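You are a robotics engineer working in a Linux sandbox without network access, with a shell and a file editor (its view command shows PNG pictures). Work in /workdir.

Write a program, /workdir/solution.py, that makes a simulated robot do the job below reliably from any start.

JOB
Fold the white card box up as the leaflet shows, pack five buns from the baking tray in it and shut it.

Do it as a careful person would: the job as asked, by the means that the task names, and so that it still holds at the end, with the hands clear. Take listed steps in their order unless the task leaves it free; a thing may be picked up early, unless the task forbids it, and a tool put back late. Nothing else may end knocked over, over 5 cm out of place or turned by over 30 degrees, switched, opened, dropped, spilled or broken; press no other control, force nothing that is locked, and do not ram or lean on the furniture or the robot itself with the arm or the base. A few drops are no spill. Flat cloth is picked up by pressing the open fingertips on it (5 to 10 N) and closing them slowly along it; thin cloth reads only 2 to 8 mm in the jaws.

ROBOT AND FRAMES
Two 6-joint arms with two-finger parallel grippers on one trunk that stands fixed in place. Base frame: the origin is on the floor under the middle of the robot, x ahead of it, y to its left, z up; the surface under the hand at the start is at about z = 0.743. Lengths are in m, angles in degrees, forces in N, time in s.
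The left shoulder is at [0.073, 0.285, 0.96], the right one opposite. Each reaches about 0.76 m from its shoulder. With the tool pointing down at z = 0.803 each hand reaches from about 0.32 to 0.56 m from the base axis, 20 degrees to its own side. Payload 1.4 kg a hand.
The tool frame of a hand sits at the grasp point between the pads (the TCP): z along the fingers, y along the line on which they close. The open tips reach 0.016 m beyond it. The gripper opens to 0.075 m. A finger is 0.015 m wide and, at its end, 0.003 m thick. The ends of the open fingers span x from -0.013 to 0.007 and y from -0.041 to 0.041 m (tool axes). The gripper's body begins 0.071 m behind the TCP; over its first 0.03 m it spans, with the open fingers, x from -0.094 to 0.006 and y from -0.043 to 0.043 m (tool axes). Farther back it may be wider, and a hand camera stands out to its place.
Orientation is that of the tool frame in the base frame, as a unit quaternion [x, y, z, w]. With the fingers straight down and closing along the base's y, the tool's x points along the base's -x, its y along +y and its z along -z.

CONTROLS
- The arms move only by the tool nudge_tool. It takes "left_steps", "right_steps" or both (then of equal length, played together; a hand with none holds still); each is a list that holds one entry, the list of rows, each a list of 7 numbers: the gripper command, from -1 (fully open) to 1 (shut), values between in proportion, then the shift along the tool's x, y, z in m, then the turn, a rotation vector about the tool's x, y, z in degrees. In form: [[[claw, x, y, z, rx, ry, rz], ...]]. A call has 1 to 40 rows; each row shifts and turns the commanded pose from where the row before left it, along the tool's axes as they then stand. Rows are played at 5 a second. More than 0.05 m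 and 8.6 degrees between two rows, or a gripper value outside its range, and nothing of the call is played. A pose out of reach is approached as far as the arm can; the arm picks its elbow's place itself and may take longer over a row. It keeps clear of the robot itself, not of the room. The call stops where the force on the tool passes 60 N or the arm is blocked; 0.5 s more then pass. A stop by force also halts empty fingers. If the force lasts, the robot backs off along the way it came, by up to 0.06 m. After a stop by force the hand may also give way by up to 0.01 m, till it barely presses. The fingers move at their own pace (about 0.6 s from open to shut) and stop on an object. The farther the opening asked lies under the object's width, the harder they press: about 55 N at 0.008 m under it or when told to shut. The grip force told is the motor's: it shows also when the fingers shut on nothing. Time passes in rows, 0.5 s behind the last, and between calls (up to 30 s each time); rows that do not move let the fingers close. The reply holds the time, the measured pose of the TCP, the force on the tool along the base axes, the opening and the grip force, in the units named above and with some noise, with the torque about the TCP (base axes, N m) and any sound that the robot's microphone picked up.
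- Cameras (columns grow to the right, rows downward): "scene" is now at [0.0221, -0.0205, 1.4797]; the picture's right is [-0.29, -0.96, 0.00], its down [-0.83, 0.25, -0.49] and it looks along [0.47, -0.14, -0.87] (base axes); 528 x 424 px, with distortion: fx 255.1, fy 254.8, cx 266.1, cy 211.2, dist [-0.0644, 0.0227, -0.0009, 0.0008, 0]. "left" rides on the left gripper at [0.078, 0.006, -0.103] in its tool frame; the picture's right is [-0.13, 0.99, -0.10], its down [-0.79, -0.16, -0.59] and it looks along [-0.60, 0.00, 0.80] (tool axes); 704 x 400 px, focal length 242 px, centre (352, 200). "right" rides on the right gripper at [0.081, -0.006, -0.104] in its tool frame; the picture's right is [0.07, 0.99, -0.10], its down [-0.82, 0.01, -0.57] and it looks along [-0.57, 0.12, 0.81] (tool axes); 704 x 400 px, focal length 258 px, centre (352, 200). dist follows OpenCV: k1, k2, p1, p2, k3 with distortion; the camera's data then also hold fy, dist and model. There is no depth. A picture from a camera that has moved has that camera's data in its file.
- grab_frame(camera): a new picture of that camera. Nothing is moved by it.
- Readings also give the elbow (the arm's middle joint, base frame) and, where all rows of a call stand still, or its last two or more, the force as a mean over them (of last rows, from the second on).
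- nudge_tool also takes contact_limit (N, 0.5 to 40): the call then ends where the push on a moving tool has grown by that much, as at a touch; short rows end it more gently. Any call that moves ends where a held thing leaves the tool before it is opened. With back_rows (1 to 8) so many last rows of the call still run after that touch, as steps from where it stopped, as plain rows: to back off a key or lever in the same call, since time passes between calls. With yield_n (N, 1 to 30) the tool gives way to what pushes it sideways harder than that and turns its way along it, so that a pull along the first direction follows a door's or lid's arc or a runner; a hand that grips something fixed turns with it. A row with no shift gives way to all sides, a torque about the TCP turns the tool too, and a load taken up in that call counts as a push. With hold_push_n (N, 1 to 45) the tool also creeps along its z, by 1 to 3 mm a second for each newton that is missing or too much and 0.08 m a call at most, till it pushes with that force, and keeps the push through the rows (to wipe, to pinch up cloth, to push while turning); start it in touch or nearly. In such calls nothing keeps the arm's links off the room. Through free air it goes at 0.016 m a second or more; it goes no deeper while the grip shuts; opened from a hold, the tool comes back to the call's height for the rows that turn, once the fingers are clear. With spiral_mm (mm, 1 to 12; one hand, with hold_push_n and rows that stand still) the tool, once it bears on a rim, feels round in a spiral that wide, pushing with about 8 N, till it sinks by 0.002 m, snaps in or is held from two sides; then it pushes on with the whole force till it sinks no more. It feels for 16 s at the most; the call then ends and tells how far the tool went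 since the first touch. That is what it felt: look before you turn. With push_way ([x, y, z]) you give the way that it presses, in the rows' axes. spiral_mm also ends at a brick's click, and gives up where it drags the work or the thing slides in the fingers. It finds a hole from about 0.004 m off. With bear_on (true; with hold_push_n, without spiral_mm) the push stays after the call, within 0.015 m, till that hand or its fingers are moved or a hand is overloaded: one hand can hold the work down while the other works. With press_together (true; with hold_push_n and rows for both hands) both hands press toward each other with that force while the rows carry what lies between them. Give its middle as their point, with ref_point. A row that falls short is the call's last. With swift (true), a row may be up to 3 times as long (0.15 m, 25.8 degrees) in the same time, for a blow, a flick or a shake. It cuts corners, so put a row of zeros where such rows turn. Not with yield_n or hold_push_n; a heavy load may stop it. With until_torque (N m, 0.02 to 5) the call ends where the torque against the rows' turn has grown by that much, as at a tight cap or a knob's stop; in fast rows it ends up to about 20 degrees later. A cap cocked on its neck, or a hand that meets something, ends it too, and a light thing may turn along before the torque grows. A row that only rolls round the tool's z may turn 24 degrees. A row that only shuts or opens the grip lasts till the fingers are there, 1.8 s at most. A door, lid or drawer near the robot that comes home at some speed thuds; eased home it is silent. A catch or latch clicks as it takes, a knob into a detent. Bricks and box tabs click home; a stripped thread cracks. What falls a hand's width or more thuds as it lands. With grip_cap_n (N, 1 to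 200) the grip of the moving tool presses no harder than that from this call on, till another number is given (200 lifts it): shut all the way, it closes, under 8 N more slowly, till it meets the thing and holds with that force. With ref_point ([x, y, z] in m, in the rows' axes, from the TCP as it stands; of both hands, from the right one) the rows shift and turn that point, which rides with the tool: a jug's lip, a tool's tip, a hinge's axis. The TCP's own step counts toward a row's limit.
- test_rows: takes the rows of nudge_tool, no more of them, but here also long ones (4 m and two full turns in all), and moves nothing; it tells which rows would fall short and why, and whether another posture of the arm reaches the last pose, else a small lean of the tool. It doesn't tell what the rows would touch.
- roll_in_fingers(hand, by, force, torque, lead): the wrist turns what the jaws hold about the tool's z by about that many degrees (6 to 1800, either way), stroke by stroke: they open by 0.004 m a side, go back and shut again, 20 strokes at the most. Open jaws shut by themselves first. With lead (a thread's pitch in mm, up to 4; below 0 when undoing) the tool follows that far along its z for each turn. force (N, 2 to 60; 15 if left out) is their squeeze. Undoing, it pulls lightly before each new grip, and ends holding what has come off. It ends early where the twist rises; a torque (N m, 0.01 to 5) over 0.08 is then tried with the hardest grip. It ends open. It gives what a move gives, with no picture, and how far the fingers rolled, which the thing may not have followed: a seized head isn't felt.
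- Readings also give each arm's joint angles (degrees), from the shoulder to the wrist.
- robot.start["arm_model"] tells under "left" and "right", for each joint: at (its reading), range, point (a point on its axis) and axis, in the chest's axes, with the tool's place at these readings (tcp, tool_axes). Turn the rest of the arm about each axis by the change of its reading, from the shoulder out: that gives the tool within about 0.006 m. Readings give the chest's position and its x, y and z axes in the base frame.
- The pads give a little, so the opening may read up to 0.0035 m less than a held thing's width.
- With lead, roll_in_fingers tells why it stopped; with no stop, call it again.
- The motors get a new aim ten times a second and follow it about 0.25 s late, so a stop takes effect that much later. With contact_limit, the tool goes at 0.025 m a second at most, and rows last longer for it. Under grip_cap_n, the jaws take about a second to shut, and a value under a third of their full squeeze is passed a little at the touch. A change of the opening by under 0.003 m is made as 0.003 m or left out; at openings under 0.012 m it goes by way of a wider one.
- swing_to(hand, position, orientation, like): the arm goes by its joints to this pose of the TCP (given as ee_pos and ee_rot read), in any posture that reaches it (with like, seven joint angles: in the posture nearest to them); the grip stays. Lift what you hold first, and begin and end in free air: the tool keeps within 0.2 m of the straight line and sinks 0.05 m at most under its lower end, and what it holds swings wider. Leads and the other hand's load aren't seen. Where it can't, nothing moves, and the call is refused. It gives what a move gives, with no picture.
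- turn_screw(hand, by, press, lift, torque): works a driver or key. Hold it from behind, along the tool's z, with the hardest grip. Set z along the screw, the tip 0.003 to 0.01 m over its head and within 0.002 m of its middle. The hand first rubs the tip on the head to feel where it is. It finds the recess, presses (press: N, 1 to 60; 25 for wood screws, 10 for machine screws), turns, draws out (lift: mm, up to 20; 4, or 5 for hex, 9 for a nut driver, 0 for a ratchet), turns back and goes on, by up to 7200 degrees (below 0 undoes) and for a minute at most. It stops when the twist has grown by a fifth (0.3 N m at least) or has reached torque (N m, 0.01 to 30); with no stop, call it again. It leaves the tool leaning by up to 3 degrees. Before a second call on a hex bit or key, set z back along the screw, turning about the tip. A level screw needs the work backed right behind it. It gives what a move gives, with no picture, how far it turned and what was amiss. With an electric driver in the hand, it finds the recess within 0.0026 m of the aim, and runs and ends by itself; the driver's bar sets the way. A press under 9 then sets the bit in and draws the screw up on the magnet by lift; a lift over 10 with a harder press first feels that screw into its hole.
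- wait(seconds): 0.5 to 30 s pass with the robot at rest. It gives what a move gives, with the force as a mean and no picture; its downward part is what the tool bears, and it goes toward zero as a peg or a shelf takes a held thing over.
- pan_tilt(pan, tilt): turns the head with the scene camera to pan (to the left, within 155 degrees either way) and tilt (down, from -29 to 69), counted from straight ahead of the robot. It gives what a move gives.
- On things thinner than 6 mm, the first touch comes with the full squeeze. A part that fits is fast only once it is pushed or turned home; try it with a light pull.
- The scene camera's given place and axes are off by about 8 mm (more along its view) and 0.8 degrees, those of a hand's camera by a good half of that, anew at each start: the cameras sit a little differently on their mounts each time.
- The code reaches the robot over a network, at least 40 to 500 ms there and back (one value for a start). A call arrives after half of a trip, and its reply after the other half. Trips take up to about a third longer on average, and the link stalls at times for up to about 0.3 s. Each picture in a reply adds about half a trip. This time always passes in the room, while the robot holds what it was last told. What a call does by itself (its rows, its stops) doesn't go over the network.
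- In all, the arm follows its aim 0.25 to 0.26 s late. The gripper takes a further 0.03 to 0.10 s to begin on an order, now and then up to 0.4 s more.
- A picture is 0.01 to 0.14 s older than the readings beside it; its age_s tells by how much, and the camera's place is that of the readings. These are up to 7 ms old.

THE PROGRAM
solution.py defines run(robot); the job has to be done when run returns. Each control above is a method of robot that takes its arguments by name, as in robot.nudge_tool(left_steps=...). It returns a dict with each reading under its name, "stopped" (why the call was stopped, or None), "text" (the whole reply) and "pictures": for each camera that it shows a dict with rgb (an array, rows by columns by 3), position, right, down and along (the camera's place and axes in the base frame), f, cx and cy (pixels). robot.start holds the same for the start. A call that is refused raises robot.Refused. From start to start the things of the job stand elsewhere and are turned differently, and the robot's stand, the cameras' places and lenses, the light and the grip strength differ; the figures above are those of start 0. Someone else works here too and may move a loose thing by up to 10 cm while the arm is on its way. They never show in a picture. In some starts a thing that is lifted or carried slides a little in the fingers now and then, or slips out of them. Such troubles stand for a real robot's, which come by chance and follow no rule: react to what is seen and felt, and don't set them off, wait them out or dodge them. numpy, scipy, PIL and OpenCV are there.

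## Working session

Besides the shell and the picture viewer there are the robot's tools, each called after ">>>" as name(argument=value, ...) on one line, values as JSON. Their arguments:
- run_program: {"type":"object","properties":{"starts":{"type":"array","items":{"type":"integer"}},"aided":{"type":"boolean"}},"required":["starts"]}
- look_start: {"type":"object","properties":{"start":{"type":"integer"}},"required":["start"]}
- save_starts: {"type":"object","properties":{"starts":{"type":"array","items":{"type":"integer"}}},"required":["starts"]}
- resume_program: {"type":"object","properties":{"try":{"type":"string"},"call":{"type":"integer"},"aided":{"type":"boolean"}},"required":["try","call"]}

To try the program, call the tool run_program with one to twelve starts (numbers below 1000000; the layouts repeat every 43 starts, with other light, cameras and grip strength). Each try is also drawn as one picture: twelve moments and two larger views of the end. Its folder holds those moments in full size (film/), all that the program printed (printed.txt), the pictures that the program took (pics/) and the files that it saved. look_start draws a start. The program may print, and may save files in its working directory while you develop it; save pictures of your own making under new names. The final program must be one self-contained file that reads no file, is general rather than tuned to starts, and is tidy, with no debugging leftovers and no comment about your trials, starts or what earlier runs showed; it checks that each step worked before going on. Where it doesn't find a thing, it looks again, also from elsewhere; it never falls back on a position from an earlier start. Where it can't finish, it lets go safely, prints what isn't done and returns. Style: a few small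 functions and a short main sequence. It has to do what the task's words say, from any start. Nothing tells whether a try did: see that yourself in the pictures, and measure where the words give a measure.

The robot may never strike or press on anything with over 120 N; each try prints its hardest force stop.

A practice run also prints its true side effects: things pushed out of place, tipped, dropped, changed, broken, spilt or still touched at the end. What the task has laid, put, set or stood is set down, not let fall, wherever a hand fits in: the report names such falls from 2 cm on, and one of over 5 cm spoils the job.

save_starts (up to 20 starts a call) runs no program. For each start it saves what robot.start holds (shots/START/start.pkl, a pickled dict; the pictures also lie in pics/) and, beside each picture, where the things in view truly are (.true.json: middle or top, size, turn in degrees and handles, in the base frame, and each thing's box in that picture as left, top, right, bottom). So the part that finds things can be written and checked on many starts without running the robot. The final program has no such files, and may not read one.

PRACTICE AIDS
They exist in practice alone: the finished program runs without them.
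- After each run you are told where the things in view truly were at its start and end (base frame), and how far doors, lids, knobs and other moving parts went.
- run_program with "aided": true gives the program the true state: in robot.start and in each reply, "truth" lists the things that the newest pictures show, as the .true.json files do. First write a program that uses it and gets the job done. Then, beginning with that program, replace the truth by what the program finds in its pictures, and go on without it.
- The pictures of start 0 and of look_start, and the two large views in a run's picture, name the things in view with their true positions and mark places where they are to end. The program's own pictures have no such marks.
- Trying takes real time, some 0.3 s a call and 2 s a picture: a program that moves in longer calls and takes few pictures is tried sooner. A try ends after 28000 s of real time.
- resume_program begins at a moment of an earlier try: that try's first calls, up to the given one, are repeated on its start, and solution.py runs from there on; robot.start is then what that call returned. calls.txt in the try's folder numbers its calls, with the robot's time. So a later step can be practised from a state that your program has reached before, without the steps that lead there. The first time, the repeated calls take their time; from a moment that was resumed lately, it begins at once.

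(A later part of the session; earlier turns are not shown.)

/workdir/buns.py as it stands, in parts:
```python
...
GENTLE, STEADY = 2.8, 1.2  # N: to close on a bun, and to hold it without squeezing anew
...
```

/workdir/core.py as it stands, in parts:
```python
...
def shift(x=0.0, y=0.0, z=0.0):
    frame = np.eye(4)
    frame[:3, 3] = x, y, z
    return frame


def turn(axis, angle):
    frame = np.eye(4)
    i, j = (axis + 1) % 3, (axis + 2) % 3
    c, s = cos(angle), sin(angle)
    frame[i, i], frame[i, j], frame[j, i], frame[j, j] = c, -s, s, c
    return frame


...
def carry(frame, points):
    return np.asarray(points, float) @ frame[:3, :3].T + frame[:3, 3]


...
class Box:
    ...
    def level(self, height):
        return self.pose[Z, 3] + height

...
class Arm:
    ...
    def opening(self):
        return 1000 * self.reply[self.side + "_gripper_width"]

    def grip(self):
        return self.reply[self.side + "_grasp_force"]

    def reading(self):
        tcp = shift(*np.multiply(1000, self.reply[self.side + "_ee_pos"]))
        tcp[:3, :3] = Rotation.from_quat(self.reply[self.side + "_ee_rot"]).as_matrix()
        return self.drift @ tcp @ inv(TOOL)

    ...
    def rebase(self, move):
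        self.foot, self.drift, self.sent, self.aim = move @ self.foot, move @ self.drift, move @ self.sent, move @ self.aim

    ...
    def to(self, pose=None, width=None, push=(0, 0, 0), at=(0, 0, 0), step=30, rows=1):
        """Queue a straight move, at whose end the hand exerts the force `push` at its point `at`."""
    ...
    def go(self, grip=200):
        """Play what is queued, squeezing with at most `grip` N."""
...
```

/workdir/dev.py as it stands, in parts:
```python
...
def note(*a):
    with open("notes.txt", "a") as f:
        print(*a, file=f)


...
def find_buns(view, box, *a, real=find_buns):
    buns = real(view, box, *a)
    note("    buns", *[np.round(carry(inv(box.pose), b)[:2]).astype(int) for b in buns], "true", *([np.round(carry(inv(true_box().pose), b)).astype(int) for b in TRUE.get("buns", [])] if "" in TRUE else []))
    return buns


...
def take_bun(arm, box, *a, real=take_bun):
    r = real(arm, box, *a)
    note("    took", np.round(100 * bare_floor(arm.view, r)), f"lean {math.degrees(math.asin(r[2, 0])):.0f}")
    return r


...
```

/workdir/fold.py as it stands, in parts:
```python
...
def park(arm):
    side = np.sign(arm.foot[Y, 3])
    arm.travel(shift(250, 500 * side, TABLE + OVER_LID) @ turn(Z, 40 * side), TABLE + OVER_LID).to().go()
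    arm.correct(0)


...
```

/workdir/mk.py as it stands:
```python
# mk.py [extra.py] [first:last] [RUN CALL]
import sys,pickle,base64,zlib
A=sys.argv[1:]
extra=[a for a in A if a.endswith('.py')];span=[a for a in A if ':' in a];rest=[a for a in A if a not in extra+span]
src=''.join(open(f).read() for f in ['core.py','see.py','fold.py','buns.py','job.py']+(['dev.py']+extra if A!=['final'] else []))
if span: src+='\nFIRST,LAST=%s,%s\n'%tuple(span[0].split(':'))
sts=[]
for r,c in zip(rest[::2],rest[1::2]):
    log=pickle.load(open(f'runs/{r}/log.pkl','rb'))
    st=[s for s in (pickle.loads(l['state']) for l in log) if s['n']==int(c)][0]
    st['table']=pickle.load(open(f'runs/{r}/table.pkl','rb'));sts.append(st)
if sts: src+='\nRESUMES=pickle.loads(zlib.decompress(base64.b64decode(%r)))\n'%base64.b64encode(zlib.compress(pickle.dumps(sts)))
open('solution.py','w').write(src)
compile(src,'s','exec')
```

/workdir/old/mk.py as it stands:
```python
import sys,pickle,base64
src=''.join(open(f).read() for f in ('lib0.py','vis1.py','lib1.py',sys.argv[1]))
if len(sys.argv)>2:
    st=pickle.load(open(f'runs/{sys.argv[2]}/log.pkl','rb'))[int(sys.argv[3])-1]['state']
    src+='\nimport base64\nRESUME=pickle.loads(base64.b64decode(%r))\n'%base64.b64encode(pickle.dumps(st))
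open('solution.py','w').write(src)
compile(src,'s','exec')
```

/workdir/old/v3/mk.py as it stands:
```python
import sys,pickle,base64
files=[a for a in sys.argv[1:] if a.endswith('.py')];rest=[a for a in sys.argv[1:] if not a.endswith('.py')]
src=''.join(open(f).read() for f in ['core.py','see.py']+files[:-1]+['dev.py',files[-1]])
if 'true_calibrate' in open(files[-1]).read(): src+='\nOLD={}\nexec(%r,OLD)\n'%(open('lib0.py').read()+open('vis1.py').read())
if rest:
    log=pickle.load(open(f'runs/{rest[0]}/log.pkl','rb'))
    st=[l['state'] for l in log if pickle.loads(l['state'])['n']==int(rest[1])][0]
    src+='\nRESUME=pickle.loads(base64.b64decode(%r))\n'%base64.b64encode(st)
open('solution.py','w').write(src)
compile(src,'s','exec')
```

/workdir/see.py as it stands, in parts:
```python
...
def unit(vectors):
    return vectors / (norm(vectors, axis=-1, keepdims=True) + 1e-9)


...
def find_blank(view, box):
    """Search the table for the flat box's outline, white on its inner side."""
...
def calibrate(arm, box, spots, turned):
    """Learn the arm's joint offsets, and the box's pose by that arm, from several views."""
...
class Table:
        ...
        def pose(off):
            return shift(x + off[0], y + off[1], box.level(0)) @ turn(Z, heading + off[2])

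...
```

```bash
cd /workdir && cat > x13.py <<'E'

def main(L, R, box, table):
    view = table.view()
    find_blank(view, box)
    seen = box.pose
    spots = [shift(0, -170, 90) @ turn(Z, 80) @ turn(Y, -15), shift(-60, -130, 120) @ turn(X, 15) @ turn(Z, 20), shift(30, -160, 120) @ turn(X, 20) @ turn(Z, 140)]
    calibrate(R, box, spots, 3)
    move = shift(*(R.reading() - R.pose())[:3, 3])
    R.rebase(move)
    box.pose = move @ box.pose
    table.drift = box.pose @ inv(seen) @ table.drift
    park(R)
    buns = sorted(find_buns(table.view(), box), key=lambda bun: norm(bun - R.foot[:3, 3]))
    say = lambda: f"{R.opening():.1f}/{R.grip():.1f}"
    for b, bun in enumerate(buns):
        lost = True
        for k in range(28):
            try:
                if k % 14 == 0 or lost:
                    R.to(shift(z=40) @ R.aim)
                    hold = take_bun(R, box, bun, 20)
                    bun = carry(hold, (10, 0, 0)); bun[2] = box.level(15)
                    note("@@first", b, k, say())
                    R.to(width=66, rows=4).go(GENTLE)
                lost = False
                cap = (1.2, 1.7, 2.2, 2.8)[k % 4]
                R.to(width=0, rows=10).go(cap)
                out = [cap, say()]
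                try:
                    R.to(shift(z=10) @ hold, step=4).to(rows=2).go(STEADY)
                    out.append(say())
                    up = shift(z=35) @ hold
                    R.to(up, step=9).to(shift(*-50 * unit((hold - R.foot)[:2, 3])) @ up, step=48).to(up, step=48).to(rows=8).to(hold, step=7).to().go(STEADY)
                    out.append(say())
                except Failed as e:
                    out.append(f"LOST {say()} {R.reply['stopped']}"[:40])
                    lost = True
                lost |= R.opening() < 33
                note("@@", b, k, *out)
                R.to(width=66 + k % 5, rows=4).go(GENTLE)
            except Failed as e:
                note("@@err", b, k, e)
                R.to(width=70, rows=3).go()
                break
    park(R.to(shift(z=40) @ R.aim))


GENTLE = 1.7
E
python3 mk.py x13.py
```

```text
(no output)
```

>>> run_program(starts=[108,125,46,49,63,111,107,110,53,78,99,71], aided=true)

```text
start 108: the program ran to its end; ended at 62 s after 39 calls; force stops 0; side effects: none; picture: runs/108_start108/film.png
truly, at the start (base frame, m): white card box middle [0.502, 0.28, 0.732], turned 21.0 degrees; bun middle [0.472, -0.116, 0.748], turned 157.0 degrees; white card box inside top [0.501, 0.281, 0.734], turned 21.0 degrees; bun middle [0.389, -0.035, 0.748], turned -96.0 degrees; bun middle [0.536, -0.122, 0.748], turned -82.0 degrees; bun middle [0.506, -0.18, 0.748], turned -122.0 degrees; bun middle [0.365, -0.123, 0.748], turned 129.0 degrees; white card box left side middle [0.393, 0.239, 0.732], turned to 0.0 degrees (shut 90.0, open 0.0); white card box left front ear middle [0.436, 0.124, 0.732], turned to -0.0 degrees (shut 90.0, open 0.0); white card box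 left back ear middle [0.35, 0.352, 0.732], turned to 0.0 degrees (shut 90.0, open 0.0); white card box front wall middle [0.545, 0.166, 0.732], turned to -0.0 degrees (shut 90.0, open 0.0); white card box wall top middle [0.554, 0.14, 0.732], turned to -0.0 degrees (shut 90.0, open 0.0); white card box inner wall middle [0.564, 0.115, 0.732], turned to 0.0 degrees (shut 90.0, open 0.0); white card box back wall middle [0.459, 0.393, 0.732], turned to -0.0 degrees (shut 90.0, open 0.0); white card box left lid wing middle [0.317, 0.467, 0.732], turned to 0.0 degrees (shut 90.0, open 0.0); baking tray middle [0.458, -0.12, 0.735], turned -115.0 degrees
truly, at the end (base frame, m): white card box middle [0.502, 0.28, 0.732], turned 21.0 degrees; bun middle [0.472, -0.116, 0.748], turned 157.0 degrees; white card box inside top [0.501, 0.281, 0.734], turned 21.0 degrees; bun middle [0.389, -0.035, 0.748], turned -96.0 degrees; bun middle [0.536, -0.122, 0.748], turned -82.0 degrees; bun middle [0.506, -0.18, 0.748], turned -122.0 degrees; bun middle [0.365, -0.123, 0.748], turned 129.0 degrees; white card box left lid wing middle [0.317, 0.467, 0.732], turned to 0.0 degrees (shut 90.0, open 0.0); white card box lid middle [0.417, 0.502, 0.732], turned to 0.0 degrees (shut 90.0, open 0.0); white card box lid flap middle [0.378, 0.606, 0.732], turned to 0.0 degrees (shut 90.0, open 0.0); white card box left back ear middle [0.35, 0.352, 0.732], turned to 0.0 degrees (shut 90.0, open 0.0); white card box back wall middle [0.459, 0.393, 0.732], turned to -0.0 degrees (shut 90.0, open 0.0); white card box right lid wing middle [0.516, 0.542, 0.732], turned to 0.0 degrees (shut 90.0, open 0.0); white card box left side middle [0.393, 0.239, 0.732], turned to 0.0 degrees (shut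 90.0, open 0.0); white card box right back ear middle [0.567, 0.434, 0.732], turned to 0.0 degrees (shut 90.0, open 0.0)
truly, parts that move: white card box left side turns from 90 (shut) to 0 (open) degrees: 0 at the start, 0 to 0 on the way, 0 at the end; white card box left front ear turns from 90 (shut) to 0 (open) degrees: -0 at the start, -0 to -0 on the way, -0 at the end; white card box left back ear turns from 90 (shut) to 0 (open) degrees: 0 at the start, 0 to 0 on the way, 0 at the end; white card box front wall turns from 90 (shut) to 0 (open) degrees: -0 at the start, -0 to -0 on the way, -0 at the end; white card box wall top turns from 90 (shut) to 0 (open) degrees: -0 at the start, -0 to -0 on the way, -0 at the end; white card box inner wall turns from 90 (shut) to 0 (open) degrees: 0 at the start, 0 to 0 on the way, 0 at the end; white card box back wall turns from 90 (shut) to 0 (open) degrees: -0 at the start, -0 to -0 on the way, -0 at the end; white card box left lid wing turns from 90 (shut) to 0 (open) degrees: 0 at the start, 0 to 0 on the way, 0 at the end

start 125: the program ran to its end; ended at 2167 s after 1256 calls; force stops 0; side effects: concha broken; bun tray was pushed out of place; picture: runs/108_start125/film.png
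truly, at the start (base frame, m): white card box middle [0.383, 0.194, 0.735], turned 2.0 degrees; bun middle [0.378, -0.14, 0.751], turned -46.0 degrees; white card box inside top [0.383, 0.195, 0.736], turned 2.0 degrees; bun middle [0.468, -0.082, 0.751], turned 117.0 degrees; bun middle [0.307, -0.12, 0.751], turned 58.0 degrees; bun middle [0.325, -0.193, 0.751], turned 177.0 degrees; bun middle [0.489, -0.185, 0.751], turned 130.0 degrees; white card box left front ear middle [0.27, 0.068, 0.735], turned to -0.0 degrees (shut 90.0, open 0.0); white card box front wall middle [0.386, 0.073, 0.735], turned to -0.0 degrees (shut 90.0, open 0.0); white card box wall top middle [0.387, 0.045, 0.735], turned to -0.0 degrees (shut 90.0, open 0.0); white card box left side middle [0.266, 0.191, 0.735], turned to 0.0 degrees (shut 90.0, open 0.0); white card box inner wall middle [0.387, 0.017, 0.735], turned to 0.0 degrees (shut 90.0, open 0.0); baking tray middle [0.397, -0.142, 0.738], turned -84.0 degrees; white card box right front ear middle [0.502, 0.074, 0.735], turned to -0.0 degrees (shut 90.0, open 0.0); white card box right side middle [0.499, 0.197, 0.735], turned to 0.0 degrees (shut 90.0, open 0.0); white card box left back ear middle [0.263, 0.311, 0.735], turned to 0.0 degrees (shut 90.0, open 0.0)
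truly, at the end (base frame, m): white card box middle [0.385, 0.219, 0.735], turned 0.0 degrees; bun middle [0.293, -0.126, 0.751], turned -165.0 degrees; white card box inside top [0.385, 0.22, 0.736], turned 0.0 degrees; bun middle [0.306, -0.045, 0.751], turned 46.0 degrees; bun middle [0.365, -0.118, 0.751], turned -77.0 degrees; bun middle [0.425, -0.122, 0.751], turned 150.0 degrees; bun middle [0.477, -0.03, 0.751], turned 108.0 degrees; white card box left lid wing middle [0.277, 0.458, 0.735], turned to 0.0 degrees (shut 90.0, open 0.0); white card box lid flap middle [0.382, 0.567, 0.735], turned to 0.0 degrees (shut 90.0, open 0.0); white card box lid middle [0.383, 0.456, 0.735], turned to -0.0 degrees (shut 90.0, open 0.0); white card box left back ear middle [0.268, 0.339, 0.735], turned to 0.0 degrees (shut 90.0, open 0.0); white card box back wall middle [0.384, 0.34, 0.735], turned to -0.0 degrees (shut 90.0, open 0.0); white card box right lid wing middle [0.489, 0.46, 0.735], turned to 0.0 degrees (shut 90.0, open 0.0); white card box left side middle [0.269, 0.218, 0.735], turned to 0.0 degrees (shut 90.0, open 0.0); white card box right back ear middle [0.5, 0.34, 0.735], turned to 0.0 degrees (shut 90.0, open 0.0)
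truly, parts that move: white card box left front ear turns from 90 (shut) to 0 (open) degrees: -0 at the start, -0 to -0 on the way, 0 at the end; white card box front wall turns from 90 (shut) to 0 (open) degrees: -0 at the start, -0 to -0 on the way, 0 at the end; white card box wall top turns from 90 (shut) to 0 (open) degrees: -0 at the start, -0 to -0 on the way, -0 at the end; white card box left side turns from 90 (shut) to 0 (open) degrees: 0 at the start, 0 to 0 on the way, 0 at the end; white card box inner wall turns from 90 (shut) to 0 (open) degrees: 0 at the start, 0 to 0 on the way, -0 at the end; white card box right front ear turns from 90 (shut) to 0 (open) degrees: -0 at the start, -0 to -0 on the way, 0 at the end; white card box right side turns from 90 (shut) to 0 (open) degrees: 0 at the start, 0 to 0 on the way, 0 at the end; white card box left back ear turns from 90 (shut) to 0 (open) degrees: 0 at the start, 0 to 0 on the way, 0 at the end

start 46: the program ran to its end; ended at 1966 s after 1070 calls; force stops 0; side effects: concha broken; bun tray was pushed out of place; picture: runs/108_start46/film.png
truly, at the start (base frame, m): white card box middle [0.416, 0.175, 0.737], turned -8.0 degrees; bun middle [0.55, -0.149, 0.752], turned -165.0 degrees; white card box inside top [0.416, 0.177, 0.739], turned -8.0 degrees; bun middle [0.525, -0.237, 0.752], turned -57.0 degrees; bun middle [0.385, -0.113, 0.752], turned 35.0 degrees; bun middle [0.375, -0.187, 0.752], turned -66.0 degrees; bun middle [0.455, -0.175, 0.752], turned -95.0 degrees; baking tray middle [0.468, -0.169, 0.741], turned 68.0 degrees; white card box left front ear middle [0.284, 0.071, 0.737], turned to -0.0 degrees (shut 90.0, open 0.0); white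 card box inner wall middle [0.391, 0.001, 0.737], turned to 0.0 degrees (shut 90.0, open 0.0); white card box wall top middle [0.395, 0.028, 0.737], turned to -0.0 degrees (shut 90.0, open 0.0); white card box front wall middle [0.399, 0.055, 0.737], turned to -0.0 degrees (shut 90.0, open 0.0); white card box left side middle [0.301, 0.192, 0.737], turned to 0.0 degrees (shut 90.0, open 0.0); white card box right front ear middle [0.514, 0.038, 0.737], turned to -0.0 degrees (shut 90.0, open 0.0); white card box left back ear middle [0.318, 0.311, 0.737], turned to 0.0 degrees (shut 90.0, open 0.0); white card box right side middle [0.531, 0.159, 0.737], turned to 0.0 degrees (shut 90.0, open 0.0)
truly, at the end (base frame, m): white card box middle [0.416, 0.175, 0.737], turned -8.0 degrees; bun middle [0.46, -0.303, 0.752], turned -77.0 degrees; white card box inside top [0.416, 0.177, 0.739], turned -8.0 degrees; bun middle [0.481, -0.234, 0.752], turned 59.0 degrees; bun middle [0.534, -0.239, 0.752], turned -64.0 degrees; bun middle [0.559, -0.322, 0.752], turned -14.0 degrees; bun middle [0.585, -0.272, 0.752], turned -180.0 degrees; white card box left lid wing middle [0.345, 0.429, 0.737], turned to 0.0 degrees (shut 90.0, open 0.0); white card box left back ear middle [0.318, 0.311, 0.737], turned to 0.0 degrees (shut 90.0, open 0.0); white card box lid flap middle [0.465, 0.521, 0.737], turned to 0.0 degrees (shut 90.0, open 0.0); white card box lid middle [0.45, 0.41, 0.737], turned to 0.0 degrees (shut 90.0, open 0.0); white card box back wall middle [0.433, 0.296, 0.737], turned to -0.0 degrees (shut 90.0, open 0.0); white card box left side middle [0.301, 0.192, 0.737], turned to 0.0 degrees (shut 90.0, open 0.0); white card box right lid wing middle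 [0.555, 0.399, 0.737], turned to 0.0 degrees (shut 90.0, open 0.0)
truly, parts that move: white card box left front ear turns from 90 (shut) to 0 (open) degrees: -0 at the start, -0 to -0 on the way, -0 at the end; white card box inner wall turns from 90 (shut) to 0 (open) degrees: 0 at the start, 0 to 0 on the way, 0 at the end; white card box wall top turns from 90 (shut) to 0 (open) degrees: -0 at the start, -0 to -0 on the way, -0 at the end; white card box front wall turns from 90 (shut) to 0 (open) degrees: -0 at the start, -0 to -0 on the way, -0 at the end; white card box left side turns from 90 (shut) to 0 (open) degrees: 0 at the start, 0 to 0 on the way, 0 at the end; white card box right front ear turns from 90 (shut) to 0 (open) degrees: -0 at the start, -0 to -0 on the way, -0 at the end; white card box left back ear turns from 90 (shut) to 0 (open) degrees: 0 at the start, 0 to 0 on the way, 0 at the end; white card box right side turns from 90 (shut) to 0 (open) degrees: 0 at the start, 0 to 0 on the way, 0 at the end

start 49: the program ran to its end; ended at 51 s after 38 calls; force stops 0; side effects: none; picture: runs/108_start49/film.png
truly, at the start (base frame, m): white card box middle [0.484, 0.091, 0.738], turned 15.0 degrees; bun middle [0.4, -0.386, 0.753], turned -109.0 degrees; white card box inside top [0.484, 0.093, 0.739], turned 15.0 degrees; bun middle [0.476, -0.355, 0.753], turned 151.0 degrees; bun middle [0.412, -0.212, 0.753], turned -139.0 degrees; bun middle [0.408, -0.289, 0.753], turned 147.0 degrees; bun middle [0.337, -0.219, 0.753], turned 129.0 degrees; white card box left side middle [0.372, 0.061, 0.738], turned to 0.0 degrees (shut 90.0, open 0.0); white card box left front ear middle [0.404, -0.057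, 0.738], turned to -0.0 degrees (shut 90.0, open 0.0); baking tray middle [0.413, -0.283, 0.741], turned -157.0 degrees; white card box left back ear middle [0.341, 0.177, 0.738], turned to 0.0 degrees (shut 90.0, open 0.0); white card box front wall middle [0.516, -0.026, 0.738], turned to -0.0 degrees (shut 90.0, open 0.0); white card box wall top middle [0.523, -0.053, 0.738], turned to -0.0 degrees (shut 90.0, open 0.0); white card box inner wall middle [0.531, -0.079, 0.738], turned to 0.0 degrees (shut 90.0, open 0.0); white card box back wall middle [0.452, 0.208, 0.738], turned to -0.0 degrees (shut 90.0, open 0.0); white card box left lid wing middle [0.319, 0.295, 0.738], turned to 0.0 degrees (shut 90.0, open 0.0)
truly, at the end (base frame, m): white card box middle [0.484, 0.091, 0.738], turned 15.0 degrees; bun middle [0.4, -0.386, 0.753], turned -109.0 degrees; bun middle [0.476, -0.355, 0.753], turned 151.0 degrees; bun middle [0.412, -0.212, 0.753], turned -139.0 degrees; bun middle [0.408, -0.289, 0.753], turned 147.0 degrees; bun middle [0.337, -0.219, 0.753], turned 129.0 degrees; white card box lid flap middle [0.393, 0.428, 0.738], turned to 0.0 degrees (shut 90.0, open 0.0); white card box left lid wing middle [0.319, 0.295, 0.738], turned to 0.0 degrees (shut 90.0, open 0.0); white card box lid middle [0.422, 0.32, 0.738], turned to 0.0 degrees (shut 90.0, open 0.0); baking tray middle [0.413, -0.283, 0.741], turned -157.0 degrees; white card box right lid wing middle [0.524, 0.351, 0.738], turned to 0.0 degrees (shut 90.0, open 0.0); white card box left back ear middle [0.341, 0.177, 0.738], turned to 0.0 degrees (shut 90.0, open 0.0); white card box back wall middle [0.452, 0.208, 0.738], turned to -0.0 degrees (shut 90.0, open 0.0)
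truly, parts that move: white card box left side turns from 90 (shut) to 0 (open) degrees: 0 at the start, 0 to 0 on the way, 0 at the end; white card box left front ear turns from 90 (shut) to 0 (open) degrees: -0 at the start, -0 to -0 on the way, -0 at the end; white card box left back ear turns from 90 (shut) to 0 (open) degrees: 0 at the start, 0 to 0 on the way, 0 at the end; white card box front wall turns from 90 (shut) to 0 (open) degrees: -0 at the start, -0 to -0 on the way, -0 at the end; white card box wall top turns from 90 (shut) to 0 (open) degrees: -0 at the start, -0 to -0 on the way, -0 at the end; white card box inner wall turns from 90 (shut) to 0 (open) degrees: 0 at the start, 0 to 0 on the way, 0 at the end; white card box back wall turns from 90 (shut) to 0 (open) degrees: -0 at the start, -0 to -0 on the way, -0 at the end; white card box left lid wing turns from 90 (shut) to 0 (open) degrees: 0 at the start, 0 to 0 on the way, 0 at the end

  File "solution.py", line 719, in park
    arm.travel(shift(250, 500 * side, TABLE + OVER_LID) @ turn(Z, 40 * side), TABLE + OVER_LID).to().go()
    ~~~~~~~~~~~~~~~~~~~~~~~~~~~~~~~~~~~~~~~~~~~~~~~~~~~~~~~~~~~~~~~~~~~~~~~~~~~~~~~~~~~~~~~~~~~~~~~~~~~^^
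  File "solution.py", line 288, in go
    self.fail("has no room for its work")
    ~~~~~~~~~^^^^^^^^^^^^^^^^^^^^^^^^^^^^
  File "solution.py", line 1447, in _fail
    real(arm, why)
    ~~~~^^^^^^^^^^
  File "solution.py", line 165, in fail
    raise Failed(f"the {self.side} arm {why}")
<run_path>.Failed: the right arm has no room for its work

start 63: the program ran to its end; ended at 45 s after 32 calls; force stops 0; side effects: none; picture: runs/108_start63/film.png
truly, at the start (base frame, m): white card box middle [0.273, 0.279, 0.732], turned 8.0 degrees; bun middle [0.485, 0.007, 0.747], turned -153.0 degrees; white card box inside top [0.273, 0.28, 0.733], turned 8.0 degrees; bun middle [0.45, -0.18, 0.747], turned 8.0 degrees; bun middle [0.41, -0.018, 0.747], turned 88.0 degrees; bun middle [0.376, -0.167, 0.747], turned -177.0 degrees; bun middle [0.401, -0.105, 0.747], turned -103.0 degrees; white card box front wall middle [0.29, 0.159, 0.732], turned to -0.0 degrees (shut 90.0, open 0.0); white card box right side middle [0.388, 0.295, 0.732], turned to 0.0 degrees (shut 90.0, open 0.0); white card box wall top middle [0.294, 0.131, 0.732], turned to -0.0 degrees (shut 90.0, open 0.0); white card box right front ear middle [0.405, 0.174, 0.732], turned to -0.0 degrees (shut 90.0, open 0.0); white card box inner wall middle [0.298, 0.104, 0.732], turned to 0.0 degrees (shut 90.0, open 0.0); white card box left front ear middle [0.175, 0.141, 0.732], turned to -0.0 degrees (shut 90.0, open 0.0); white card box back wall middle [0.255, 0.399, 0.732], turned to -0.0 degrees (shut 90.0, open 0.0); white card box right back ear middle [0.37, 0.415, 0.732], turned to 0.0 degrees (shut 90.0, open 0.0); white card box lid middle [0.239, 0.513, 0.732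], turned to 0.0 degrees (shut 90.0, open 0.0)
truly, at the end (base frame, m): white card box middle [0.273, 0.279, 0.732], turned 8.0 degrees; bun middle [0.485, 0.007, 0.747], turned -153.0 degrees; bun middle [0.45, -0.18, 0.747], turned 8.0 degrees; bun middle [0.41, -0.018, 0.747], turned 88.0 degrees; bun middle [0.376, -0.167, 0.747], turned -177.0 degrees; bun middle [0.401, -0.105, 0.747], turned -103.0 degrees; white card box lid middle [0.239, 0.513, 0.732], turned to 0.0 degrees (shut 90.0, open 0.0); white card box right lid wing middle [0.344, 0.532, 0.732], turned to 0.0 degrees (shut 90.0, open 0.0); white card box back wall middle [0.255, 0.399, 0.732], turned to -0.0 degrees (shut 90.0, open 0.0); white card box right back ear middle [0.37, 0.415, 0.732], turned to 0.0 degrees (shut 90.0, open 0.0); white card box right side middle [0.388, 0.295, 0.732], turned to 0.0 degrees (shut 90.0, open 0.0); white card box front wall middle [0.29, 0.159, 0.732], turned to -0.0 degrees (shut 90.0, open 0.0)
truly, parts that move: white card box front wall turns from 90 (shut) to 0 (open) degrees: -0 at the start, -0 to -0 on the way, -0 at the end; white card box right side turns from 90 (shut) to 0 (open) degrees: 0 at the start, 0 to 0 on the way, 0 at the end; white card box wall top turns from 90 (shut) to 0 (open) degrees: -0 at the start, -0 to -0 on the way, -0 at the end; white card box right front ear turns from 90 (shut) to 0 (open) degrees: -0 at the start, -0 to -0 on the way, -0 at the end; white card box inner wall turns from 90 (shut) to 0 (open) degrees: 0 at the start, 0 to 0 on the way, 0 at the end; white card box left front ear turns from 90 (shut) to 0 (open) degrees: -0 at the start, -0 to -0 on the way, -0 at the end; white card box back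 wall turns from 90 (shut) to 0 (open) degrees: -0 at the start, -0 to -0 on the way, -0 at the end; white card box right back ear turns from 90 (shut) to 0 (open) degrees: 0 at the start, 0 to 0 on the way, 0 at the end
Traceback (most recent call last):
  File "solution.py", line 1379, in run
    main(L, R, G["box"], table)
    ~~~~^^^^^^^^^^^^^^^^^^^^^^^
  File "solution.py", line 1501, in main
    park(R.to(shift(z=40) @ R.aim))
         ~~~~^^^^^^^^^^^^^^^^^^^^^
  File "solution.py", line 251, in to
    self.fail("can't reach its work")
    ~~~~~~~~~^^^^^^^^^^^^^^^^^^^^^^^^
  File "solution.py", line 1447, in _fail
    real(arm, why)
    ~~~~^^^^^^^^^^
  File "solution.py", line 165, in fail
    raise Failed(f"the {self.side} arm {why}")
<run_path>.Failed: the right arm can't reach its work

start 111: the program ran to its end; ended at 49 s after 32 calls; force stops 0; side effects: none; picture: runs/108_start111/film.png
truly, at the start (base frame, m): white card box middle [0.469, 0.213, 0.737], turned 12.0 degrees; bun middle [0.488, -0.196, 0.753], turned -39.0 degrees; white card box inside top [0.468, 0.215, 0.739], turned 12.0 degrees; bun middle [0.561, -0.219, 0.753], turned -153.0 degrees; bun middle [0.4, -0.174, 0.753], turned 78.0 degrees; bun middle [0.569, -0.148, 0.753], turned -75.0 degrees; bun middle [0.433, -0.1, 0.753], turned -41.0 degrees; white card box left side middle [0.355, 0.189, 0.737], turned to 0.0 degrees (shut 90.0, open 0.0); white card box left front ear middle [0.381, 0.069, 0.737], turned to -0.0 degrees (shut 90.0, open 0.0); white card box left back ear middle [0.33, 0.307, 0.737], turned to 0.0 degrees (shut 90.0, open 0.0); white card box front wall middle [0.494, 0.094, 0.737], turned to -0.0 degrees (shut 90.0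, open 0.0); baking tray middle [0.496, -0.169, 0.741], turned -106.0 degrees; white card box wall top middle [0.5, 0.067, 0.737], turned to -0.0 degrees (shut 90.0, open 0.0); white card box back wall middle [0.443, 0.332, 0.737], turned to -0.0 degrees (shut 90.0, open 0.0); white card box inner wall middle [0.506, 0.04, 0.737], turned to 0.0 degrees (shut 90.0, open 0.0); white card box right side middle [0.582, 0.237, 0.737], turned to 0.0 degrees (shut 90.0, open 0.0)
truly, at the end (base frame, m): white card box middle [0.469, 0.213, 0.737], turned 12.0 degrees; bun middle [0.488, -0.196, 0.753], turned -39.0 degrees; white card box inside top [0.468, 0.215, 0.739], turned 12.0 degrees; bun middle [0.561, -0.219, 0.753], turned -153.0 degrees; bun middle [0.4, -0.174, 0.753], turned 78.0 degrees; bun middle [0.569, -0.148, 0.753], turned -75.0 degrees; bun middle [0.433, -0.1, 0.753], turned -41.0 degrees; white card box left lid wing middle [0.314, 0.426, 0.737], turned to 0.0 degrees (shut 90.0, open 0.0); white card box lid middle [0.419, 0.445, 0.737], turned to 0.0 degrees (shut 90.0, open 0.0); white card box left back ear middle [0.33, 0.307, 0.737], turned to 0.0 degrees (shut 90.0, open 0.0); white card box back wall middle [0.443, 0.332, 0.737], turned to -0.0 degrees (shut 90.0, open 0.0); white card box right lid wing middle [0.522, 0.471, 0.737], turned to 0.0 degrees (shut 90.0, open 0.0); white card box left side middle [0.355, 0.189, 0.737], turned to 0.0 degrees (shut 90.0, open 0.0); white card box right back ear middle [0.557, 0.355, 0.737], turned to 0.0 degrees (shut 90.0, open 0.0)
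truly, parts that move: white card box left side turns from 90 (shut) to 0 (open) degrees: 0 at the start, 0 to 0 on the way, 0 at the end; white card box left front ear turns from 90 (shut) to 0 (open) degrees: -0 at the start, -0 to -0 on the way, -0 at the end; white card box left back ear turns from 90 (shut) to 0 (open) degrees: 0 at the start, 0 to 0 on the way, 0 at the end; white card box front wall turns from 90 (shut) to 0 (open) degrees: -0 at the start, -0 to -0 on the way, -0 at the end; white card box wall top turns from 90 (shut) to 0 (open) degrees: -0 at the start, -0 to -0 on the way, -0 at the end; white card box back wall turns from 90 (shut) to 0 (open) degrees: -0 at the start, -0 to -0 on the way, -0 at the end; white card box inner wall turns from 90 (shut) to 0 (open) degrees: 0 at the start, 0 to 0 on the way, 0 at the end; white card box right side turns from 90 (shut) to 0 (open) degrees: 0 at the start, 0 to 0 on the way, 0 at the end
Traceback (most recent call last):
  File "solution.py", line 1379, in run
    main(L, R, G["box"], table)
    ~~~~^^^^^^^^^^^^^^^^^^^^^^^
  File "solution.py", line 1501, in main
    park(R.to(shift(z=40) @ R.aim))
         ~~~~^^^^^^^^^^^^^^^^^^^^^
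  File "solution.py", line 251, in to
    self.fail("can't reach its work")
    ~~~~~~~~~^^^^^^^^^^^^^^^^^^^^^^^^
  File "solution.py", line 1447, in _fail
    real(arm, why)
    ~~~~^^^^^^^^^^
  File "solution.py", line 165, in fail
    raise Failed(f"the {self.side} arm {why}")
<run_path>.Failed: the right arm can't reach its work

start 107: the program ran to its end; ended at 1949 s after 1276 calls; force stops 0; side effects: none; picture: runs/108_start107/film.png
truly, at the start (base frame, m): white card box middle [0.466, 0.193, 0.738], turned -29.0 degrees; bun middle [0.412, -0.186, 0.754], turned 86.0 degrees; white card box inside top [0.467, 0.194, 0.74], turned -29.0 degrees; bun middle [0.538, -0.176, 0.754], turned -110.0 degrees; bun middle [0.388, -0.113, 0.754], turned 22.0 degrees; bun middle [0.468, -0.237, 0.754], turned -164.0 degrees; bun middle [0.343, -0.171, 0.754], turned 130.0 degrees; white card box left front ear middle [0.305, 0.143, 0.738], turned to -0.0 degrees (shut 90.0, open 0.0); white card box wall top middle [0.393, 0.063, 0.738], turned to -0.0 degrees (shut 90.0, open 0.0); white card box front wall middle [0.407, 0.087, 0.738], turned to -0.0 degrees (shut 90.0, open 0.0); white card box inner wall middle [0.379, 0.039, 0.738], turned to 0.0 degrees (shut 90.0, open 0.0); white card box left side middle [0.365, 0.25, 0.738], turned to 0.0 degrees (shut 90.0, open 0.0); white card box right front ear middle [0.507, 0.029, 0.738], turned to -0.0 degrees (shut 90.0, open 0.0); baking tray middle [0.43, -0.175, 0.742], turned -124.0 degrees; white card box right side middle [0.568, 0.135, 0.738], turned to 0.0 degrees (shut 90.0, open 0.0); white card box left back ear middle [0.425, 0.355, 0.738], turned to 0.0 degrees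 (shut 90.0, open 0.0)
truly, at the end (base frame, m): white card box middle [0.466, 0.193, 0.738], turned -29.0 degrees; bun middle [0.352, -0.213, 0.754], turned 113.0 degrees; white card box inside top [0.467, 0.194, 0.74], turned -29.0 degrees; bun middle [0.402, -0.201, 0.754], turned 113.0 degrees; bun middle [0.406, -0.148, 0.754], turned -10.0 degrees; bun middle [0.442, -0.234, 0.754], turned -174.0 degrees; bun middle [0.541, -0.223, 0.754], turned -100.0 degrees; white card box left back ear middle [0.425, 0.355, 0.738], turned to 0.0 degrees (shut 90.0, open 0.0); white card box left lid wing middle [0.492, 0.454, 0.738], turned to 0.0 degrees (shut 90.0, open 0.0); white card box left side middle [0.365, 0.25, 0.738], turned to 0.0 degrees (shut 90.0, open 0.0); white card box back wall middle [0.526, 0.298, 0.738], turned to -0.0 degrees (shut 90.0, open 0.0); white card box lid middle [0.583, 0.399, 0.738], turned to 0.0 degrees (shut 90.0, open 0.0); baking tray middle [0.463, -0.213, 0.742], turned -122.0 degrees; white card box left front ear middle [0.305, 0.143, 0.738], turned to -0.0 degrees (shut 90.0, open 0.0)
truly, parts that move: white card box left front ear turns from 90 (shut) to 0 (open) degrees: -0 at the start, -0 to -0 on the way, -0 at the end; white card box wall top turns from 90 (shut) to 0 (open) degrees: -0 at the start, -0 to -0 on the way, -0 at the end; white card box front wall turns from 90 (shut) to 0 (open) degrees: -0 at the start, -0 to -0 on the way, -0 at the end; white card box inner wall turns from 90 (shut) to 0 (open) degrees: 0 at the start, 0 to 0 on the way, 0 at the end; white card box left side turns from 90 (shut) to 0 (open) degrees: 0 at the start, 0 to 0 on the way, 0 at the end; white card box right front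 ear turns from 90 (shut) to 0 (open) degrees: -0 at the start, -0 to -0 on the way, -0 at the end; white card box right side turns from 90 (shut) to 0 (open) degrees: 0 at the start, 0 to 0 on the way, 0 at the end; white card box left back ear turns from 90 (shut) to 0 (open) degrees: 0 at the start, 0 to 0 on the way, 0 at the end

start 110: the program ran to its end; ended at 1360 s after 863 calls; force stops 0; side effects: concha broken; bun tray was pushed out of place; picture: runs/108_start110/film.png
truly, at the start (base frame, m): white card box middle [0.464, 0.272, 0.737], turned 21.0 degrees; bun middle [0.553, -0.184, 0.753], turned -172.0 degrees; white card box inside top [0.463, 0.274, 0.739], turned 21.0 degrees; bun middle [0.358, -0.111, 0.753], turned -154.0 degrees; bun middle [0.354, -0.21, 0.753], turned 40.0 degrees; bun middle [0.533, -0.096, 0.753], turned 47.0 degrees; bun middle [0.417, -0.148, 0.753], turned -112.0 degrees; white card box left front ear middle [0.398, 0.117, 0.737], turned to -0.0 degrees (shut 90.0, open 0.0); white card box left side middle [0.355, 0.231, 0.737], turned to 0.0 degrees (shut 90.0, open 0.0); baking tray middle [0.443, -0.153, 0.741], turned 93.0 degrees; white card box front wall middle [0.506, 0.159, 0.737], turned to -0.0 degrees (shut 90.0, open 0.0); white card box wall top middle [0.516, 0.133, 0.737], turned to -0.0 degrees (shut 90.0, open 0.0); white card box left back ear middle [0.312, 0.344, 0.737], turned to 0.0 degrees (shut 90.0, open 0.0); white card box inner wall middle [0.526, 0.107, 0.737], turned to 0.0 degrees (shut 90.0, open 0.0); white card box back wall middle [0.421, 0.386, 0.737], turned to -0.0 degrees (shut 90.0, open 0.0); white card box right front ear middle [0.615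, 0.199, 0.737], turned to -0.0 degrees (shut 90.0, open 0.0)
truly, at the end (base frame, m): white card box middle [0.464, 0.272, 0.737], turned 21.0 degrees; bun middle [0.418, -0.255, 0.753], turned 32.0 degrees; white card box inside top [0.463, 0.274, 0.739], turned 21.0 degrees; bun middle [0.54, -0.206, 0.753], turned 23.0 degrees; bun middle [0.631, -0.19, 0.753], turned -141.0 degrees; bun middle [0.481, -0.216, 0.753], turned -85.0 degrees; bun middle [0.433, -0.203, 0.753], turned -135.0 degrees; baking tray middle [0.513, -0.21, 0.741], turned 121.0 degrees; white card box left lid wing middle [0.279, 0.46, 0.737], turned to 0.0 degrees (shut 90.0, open 0.0); white card box lid middle [0.38, 0.494, 0.737], turned to -0.0 degrees (shut 90.0, open 0.0); white card box lid flap middle [0.34, 0.599, 0.737], turned to 0.0 degrees (shut 90.0, open 0.0); white card box left back ear middle [0.312, 0.344, 0.737], turned to 0.0 degrees (shut 90.0, open 0.0); white card box inner wall middle [0.526, 0.107, 0.737], turned to 0.0 degrees (shut 90.0, open 0.0); white card box back wall middle [0.421, 0.386, 0.737], turned to -0.0 degrees (shut 90.0, open 0.0); white card box wall top middle [0.516, 0.133, 0.737], turned to -0.0 degrees (shut 90.0, open 0.0); white card box right lid wing middle [0.478, 0.535, 0.737], turned to 0.0 degrees (shut 90.0, open 0.0)
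truly, parts that move: white card box left front ear turns from 90 (shut) to 0 (open) degrees: -0 at the start, -0 to -0 on the way, -0 at the end; white card box left side turns from 90 (shut) to 0 (open) degrees: 0 at the start, 0 to 0 on the way, 0 at the end; white card box front wall turns from 90 (shut) to 0 (open) degrees: -0 at the start, -0 to -0 on the way, -0 at the end; white card box wall top turns from 90 (shut) to 0 (open) degrees: -0 at the start, -0 to -0 on the way, -0 at the end; white card box left back ear turns from 90 (shut) to 0 (open) degrees: 0 at the start, 0 to 0 on the way, 0 at the end; white card box inner wall turns from 90 (shut) to 0 (open) degrees: 0 at the start, 0 to 0 on the way, 0 at the end; white card box back wall turns from 90 (shut) to 0 (open) degrees: -0 at the start, -0 to -0 on the way, -0 at the end; white card box right front ear turns from 90 (shut) to 0 (open) degrees: -0 at the start, -0 to -0 on the way, -0 at the end

  File "solution.py", line 719, in park
    arm.travel(shift(250, 500 * side, TABLE + OVER_LID) @ turn(Z, 40 * side), TABLE + OVER_LID).to().go()
    ~~~~~~~~~~~~~~~~~~~~~~~~~~~~~~~~~~~~~~~~~~~~~~~~~~~~~~~~~~~~~~~~~~~~~~~~~~~~~~~~~~~~~~~~~~~~~~~~~~~^^
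  File "solution.py", line 288, in go
    self.fail("has no room for its work")
    ~~~~~~~~~^^^^^^^^^^^^^^^^^^^^^^^^^^^^
  File "solution.py", line 1447, in _fail
    real(arm, why)
    ~~~~^^^^^^^^^^
  File "solution.py", line 165, in fail
    raise Failed(f"the {self.side} arm {why}")
<run_path>.Failed: the right arm has no room for its work

start 53: the program ran to its end; ended at 45 s after 38 calls; force stops 0; side effects: none; picture: runs/108_start53/film.png
truly, at the start (base frame, m): white card box middle [0.42, 0.288, 0.738], turned -35.0 degrees; bun middle [0.377, -0.019, 0.754], turned -151.0 degrees; white card box inside top [0.421, 0.289, 0.74], turned -35.0 degrees; bun middle [0.362, -0.192, 0.754], turned 58.0 degrees; bun middle [0.397, -0.1, 0.754], turned -61.0 degrees; bun middle [0.439, -0.182, 0.754], turned -171.0 degrees; bun middle [0.456, -0.014, 0.754], turned -25.0 degrees; baking tray middle [0.405, -0.091, 0.742], turned 0.0 degrees; white card box inner wall middle [0.318, 0.144, 0.738], turned to 0.0 degrees (shut 90.0, open 0.0); white card box wall top middle [0.334, 0.166, 0.738], turned to -0.0 degrees (shut 90.0, open 0.0); white card box front wall middle [0.35, 0.189, 0.738], turned to -0.0 degrees (shut 90.0, open 0.0); white card box left front ear middle [0.255, 0.255, 0.738], turned to -0.0 degrees (shut 90.0, open 0.0); white card box right front ear middle [0.444, 0.121, 0.738], turned to -0.0 degrees (shut 90.0, open 0.0); white card box left side middle [0.325, 0.355, 0.738], turned to 0.0 degrees (shut 90.0, open 0.0); white card box right side middle [0.515, 0.221, 0.738], turned to 0.0 degrees (shut 90.0, open 0.0); white card box back wall middle [0.49, 0.387, 0.738], turned to -0.0 degrees (shut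 90.0, open 0.0)
truly, at the end (base frame, m): white card box middle [0.42, 0.288, 0.738], turned -35.0 degrees; bun middle [0.377, -0.019, 0.754], turned -151.0 degrees; white card box inside top [0.421, 0.289, 0.74], turned -35.0 degrees; bun middle [0.362, -0.192, 0.754], turned 58.0 degrees; bun middle [0.397, -0.1, 0.754], turned -61.0 degrees; bun middle [0.439, -0.182, 0.754], turned -171.0 degrees; bun middle [0.456, -0.014, 0.754], turned -25.0 degrees; white card box left back ear middle [0.395, 0.453, 0.738], turned to 0.0 degrees (shut 90.0, open 0.0); white card box left side middle [0.325, 0.355, 0.738], turned to 0.0 degrees (shut 90.0, open 0.0); white card box left lid wing middle [0.472, 0.546, 0.738], turned to 0.0 degrees (shut 90.0, open 0.0); white card box left front ear middle [0.255, 0.255, 0.738], turned to -0.0 degrees (shut 90.0, open 0.0); white card box back wall middle [0.49, 0.387, 0.738], turned to -0.0 degrees (shut 90.0, open 0.0); white card box lid middle [0.557, 0.482, 0.738], turned to 0.0 degrees (shut 90.0, open 0.0); white card box front wall middle [0.35, 0.189, 0.738], turned to -0.0 degrees (shut 90.0, open 0.0); white card box wall top middle [0.334, 0.166, 0.738], turned to -0.0 degrees (shut 90.0, open 0.0); white card box inner wall middle [0.318, 0.144, 0.738], turned to 0.0 degrees (shut 90.0, open 0.0)
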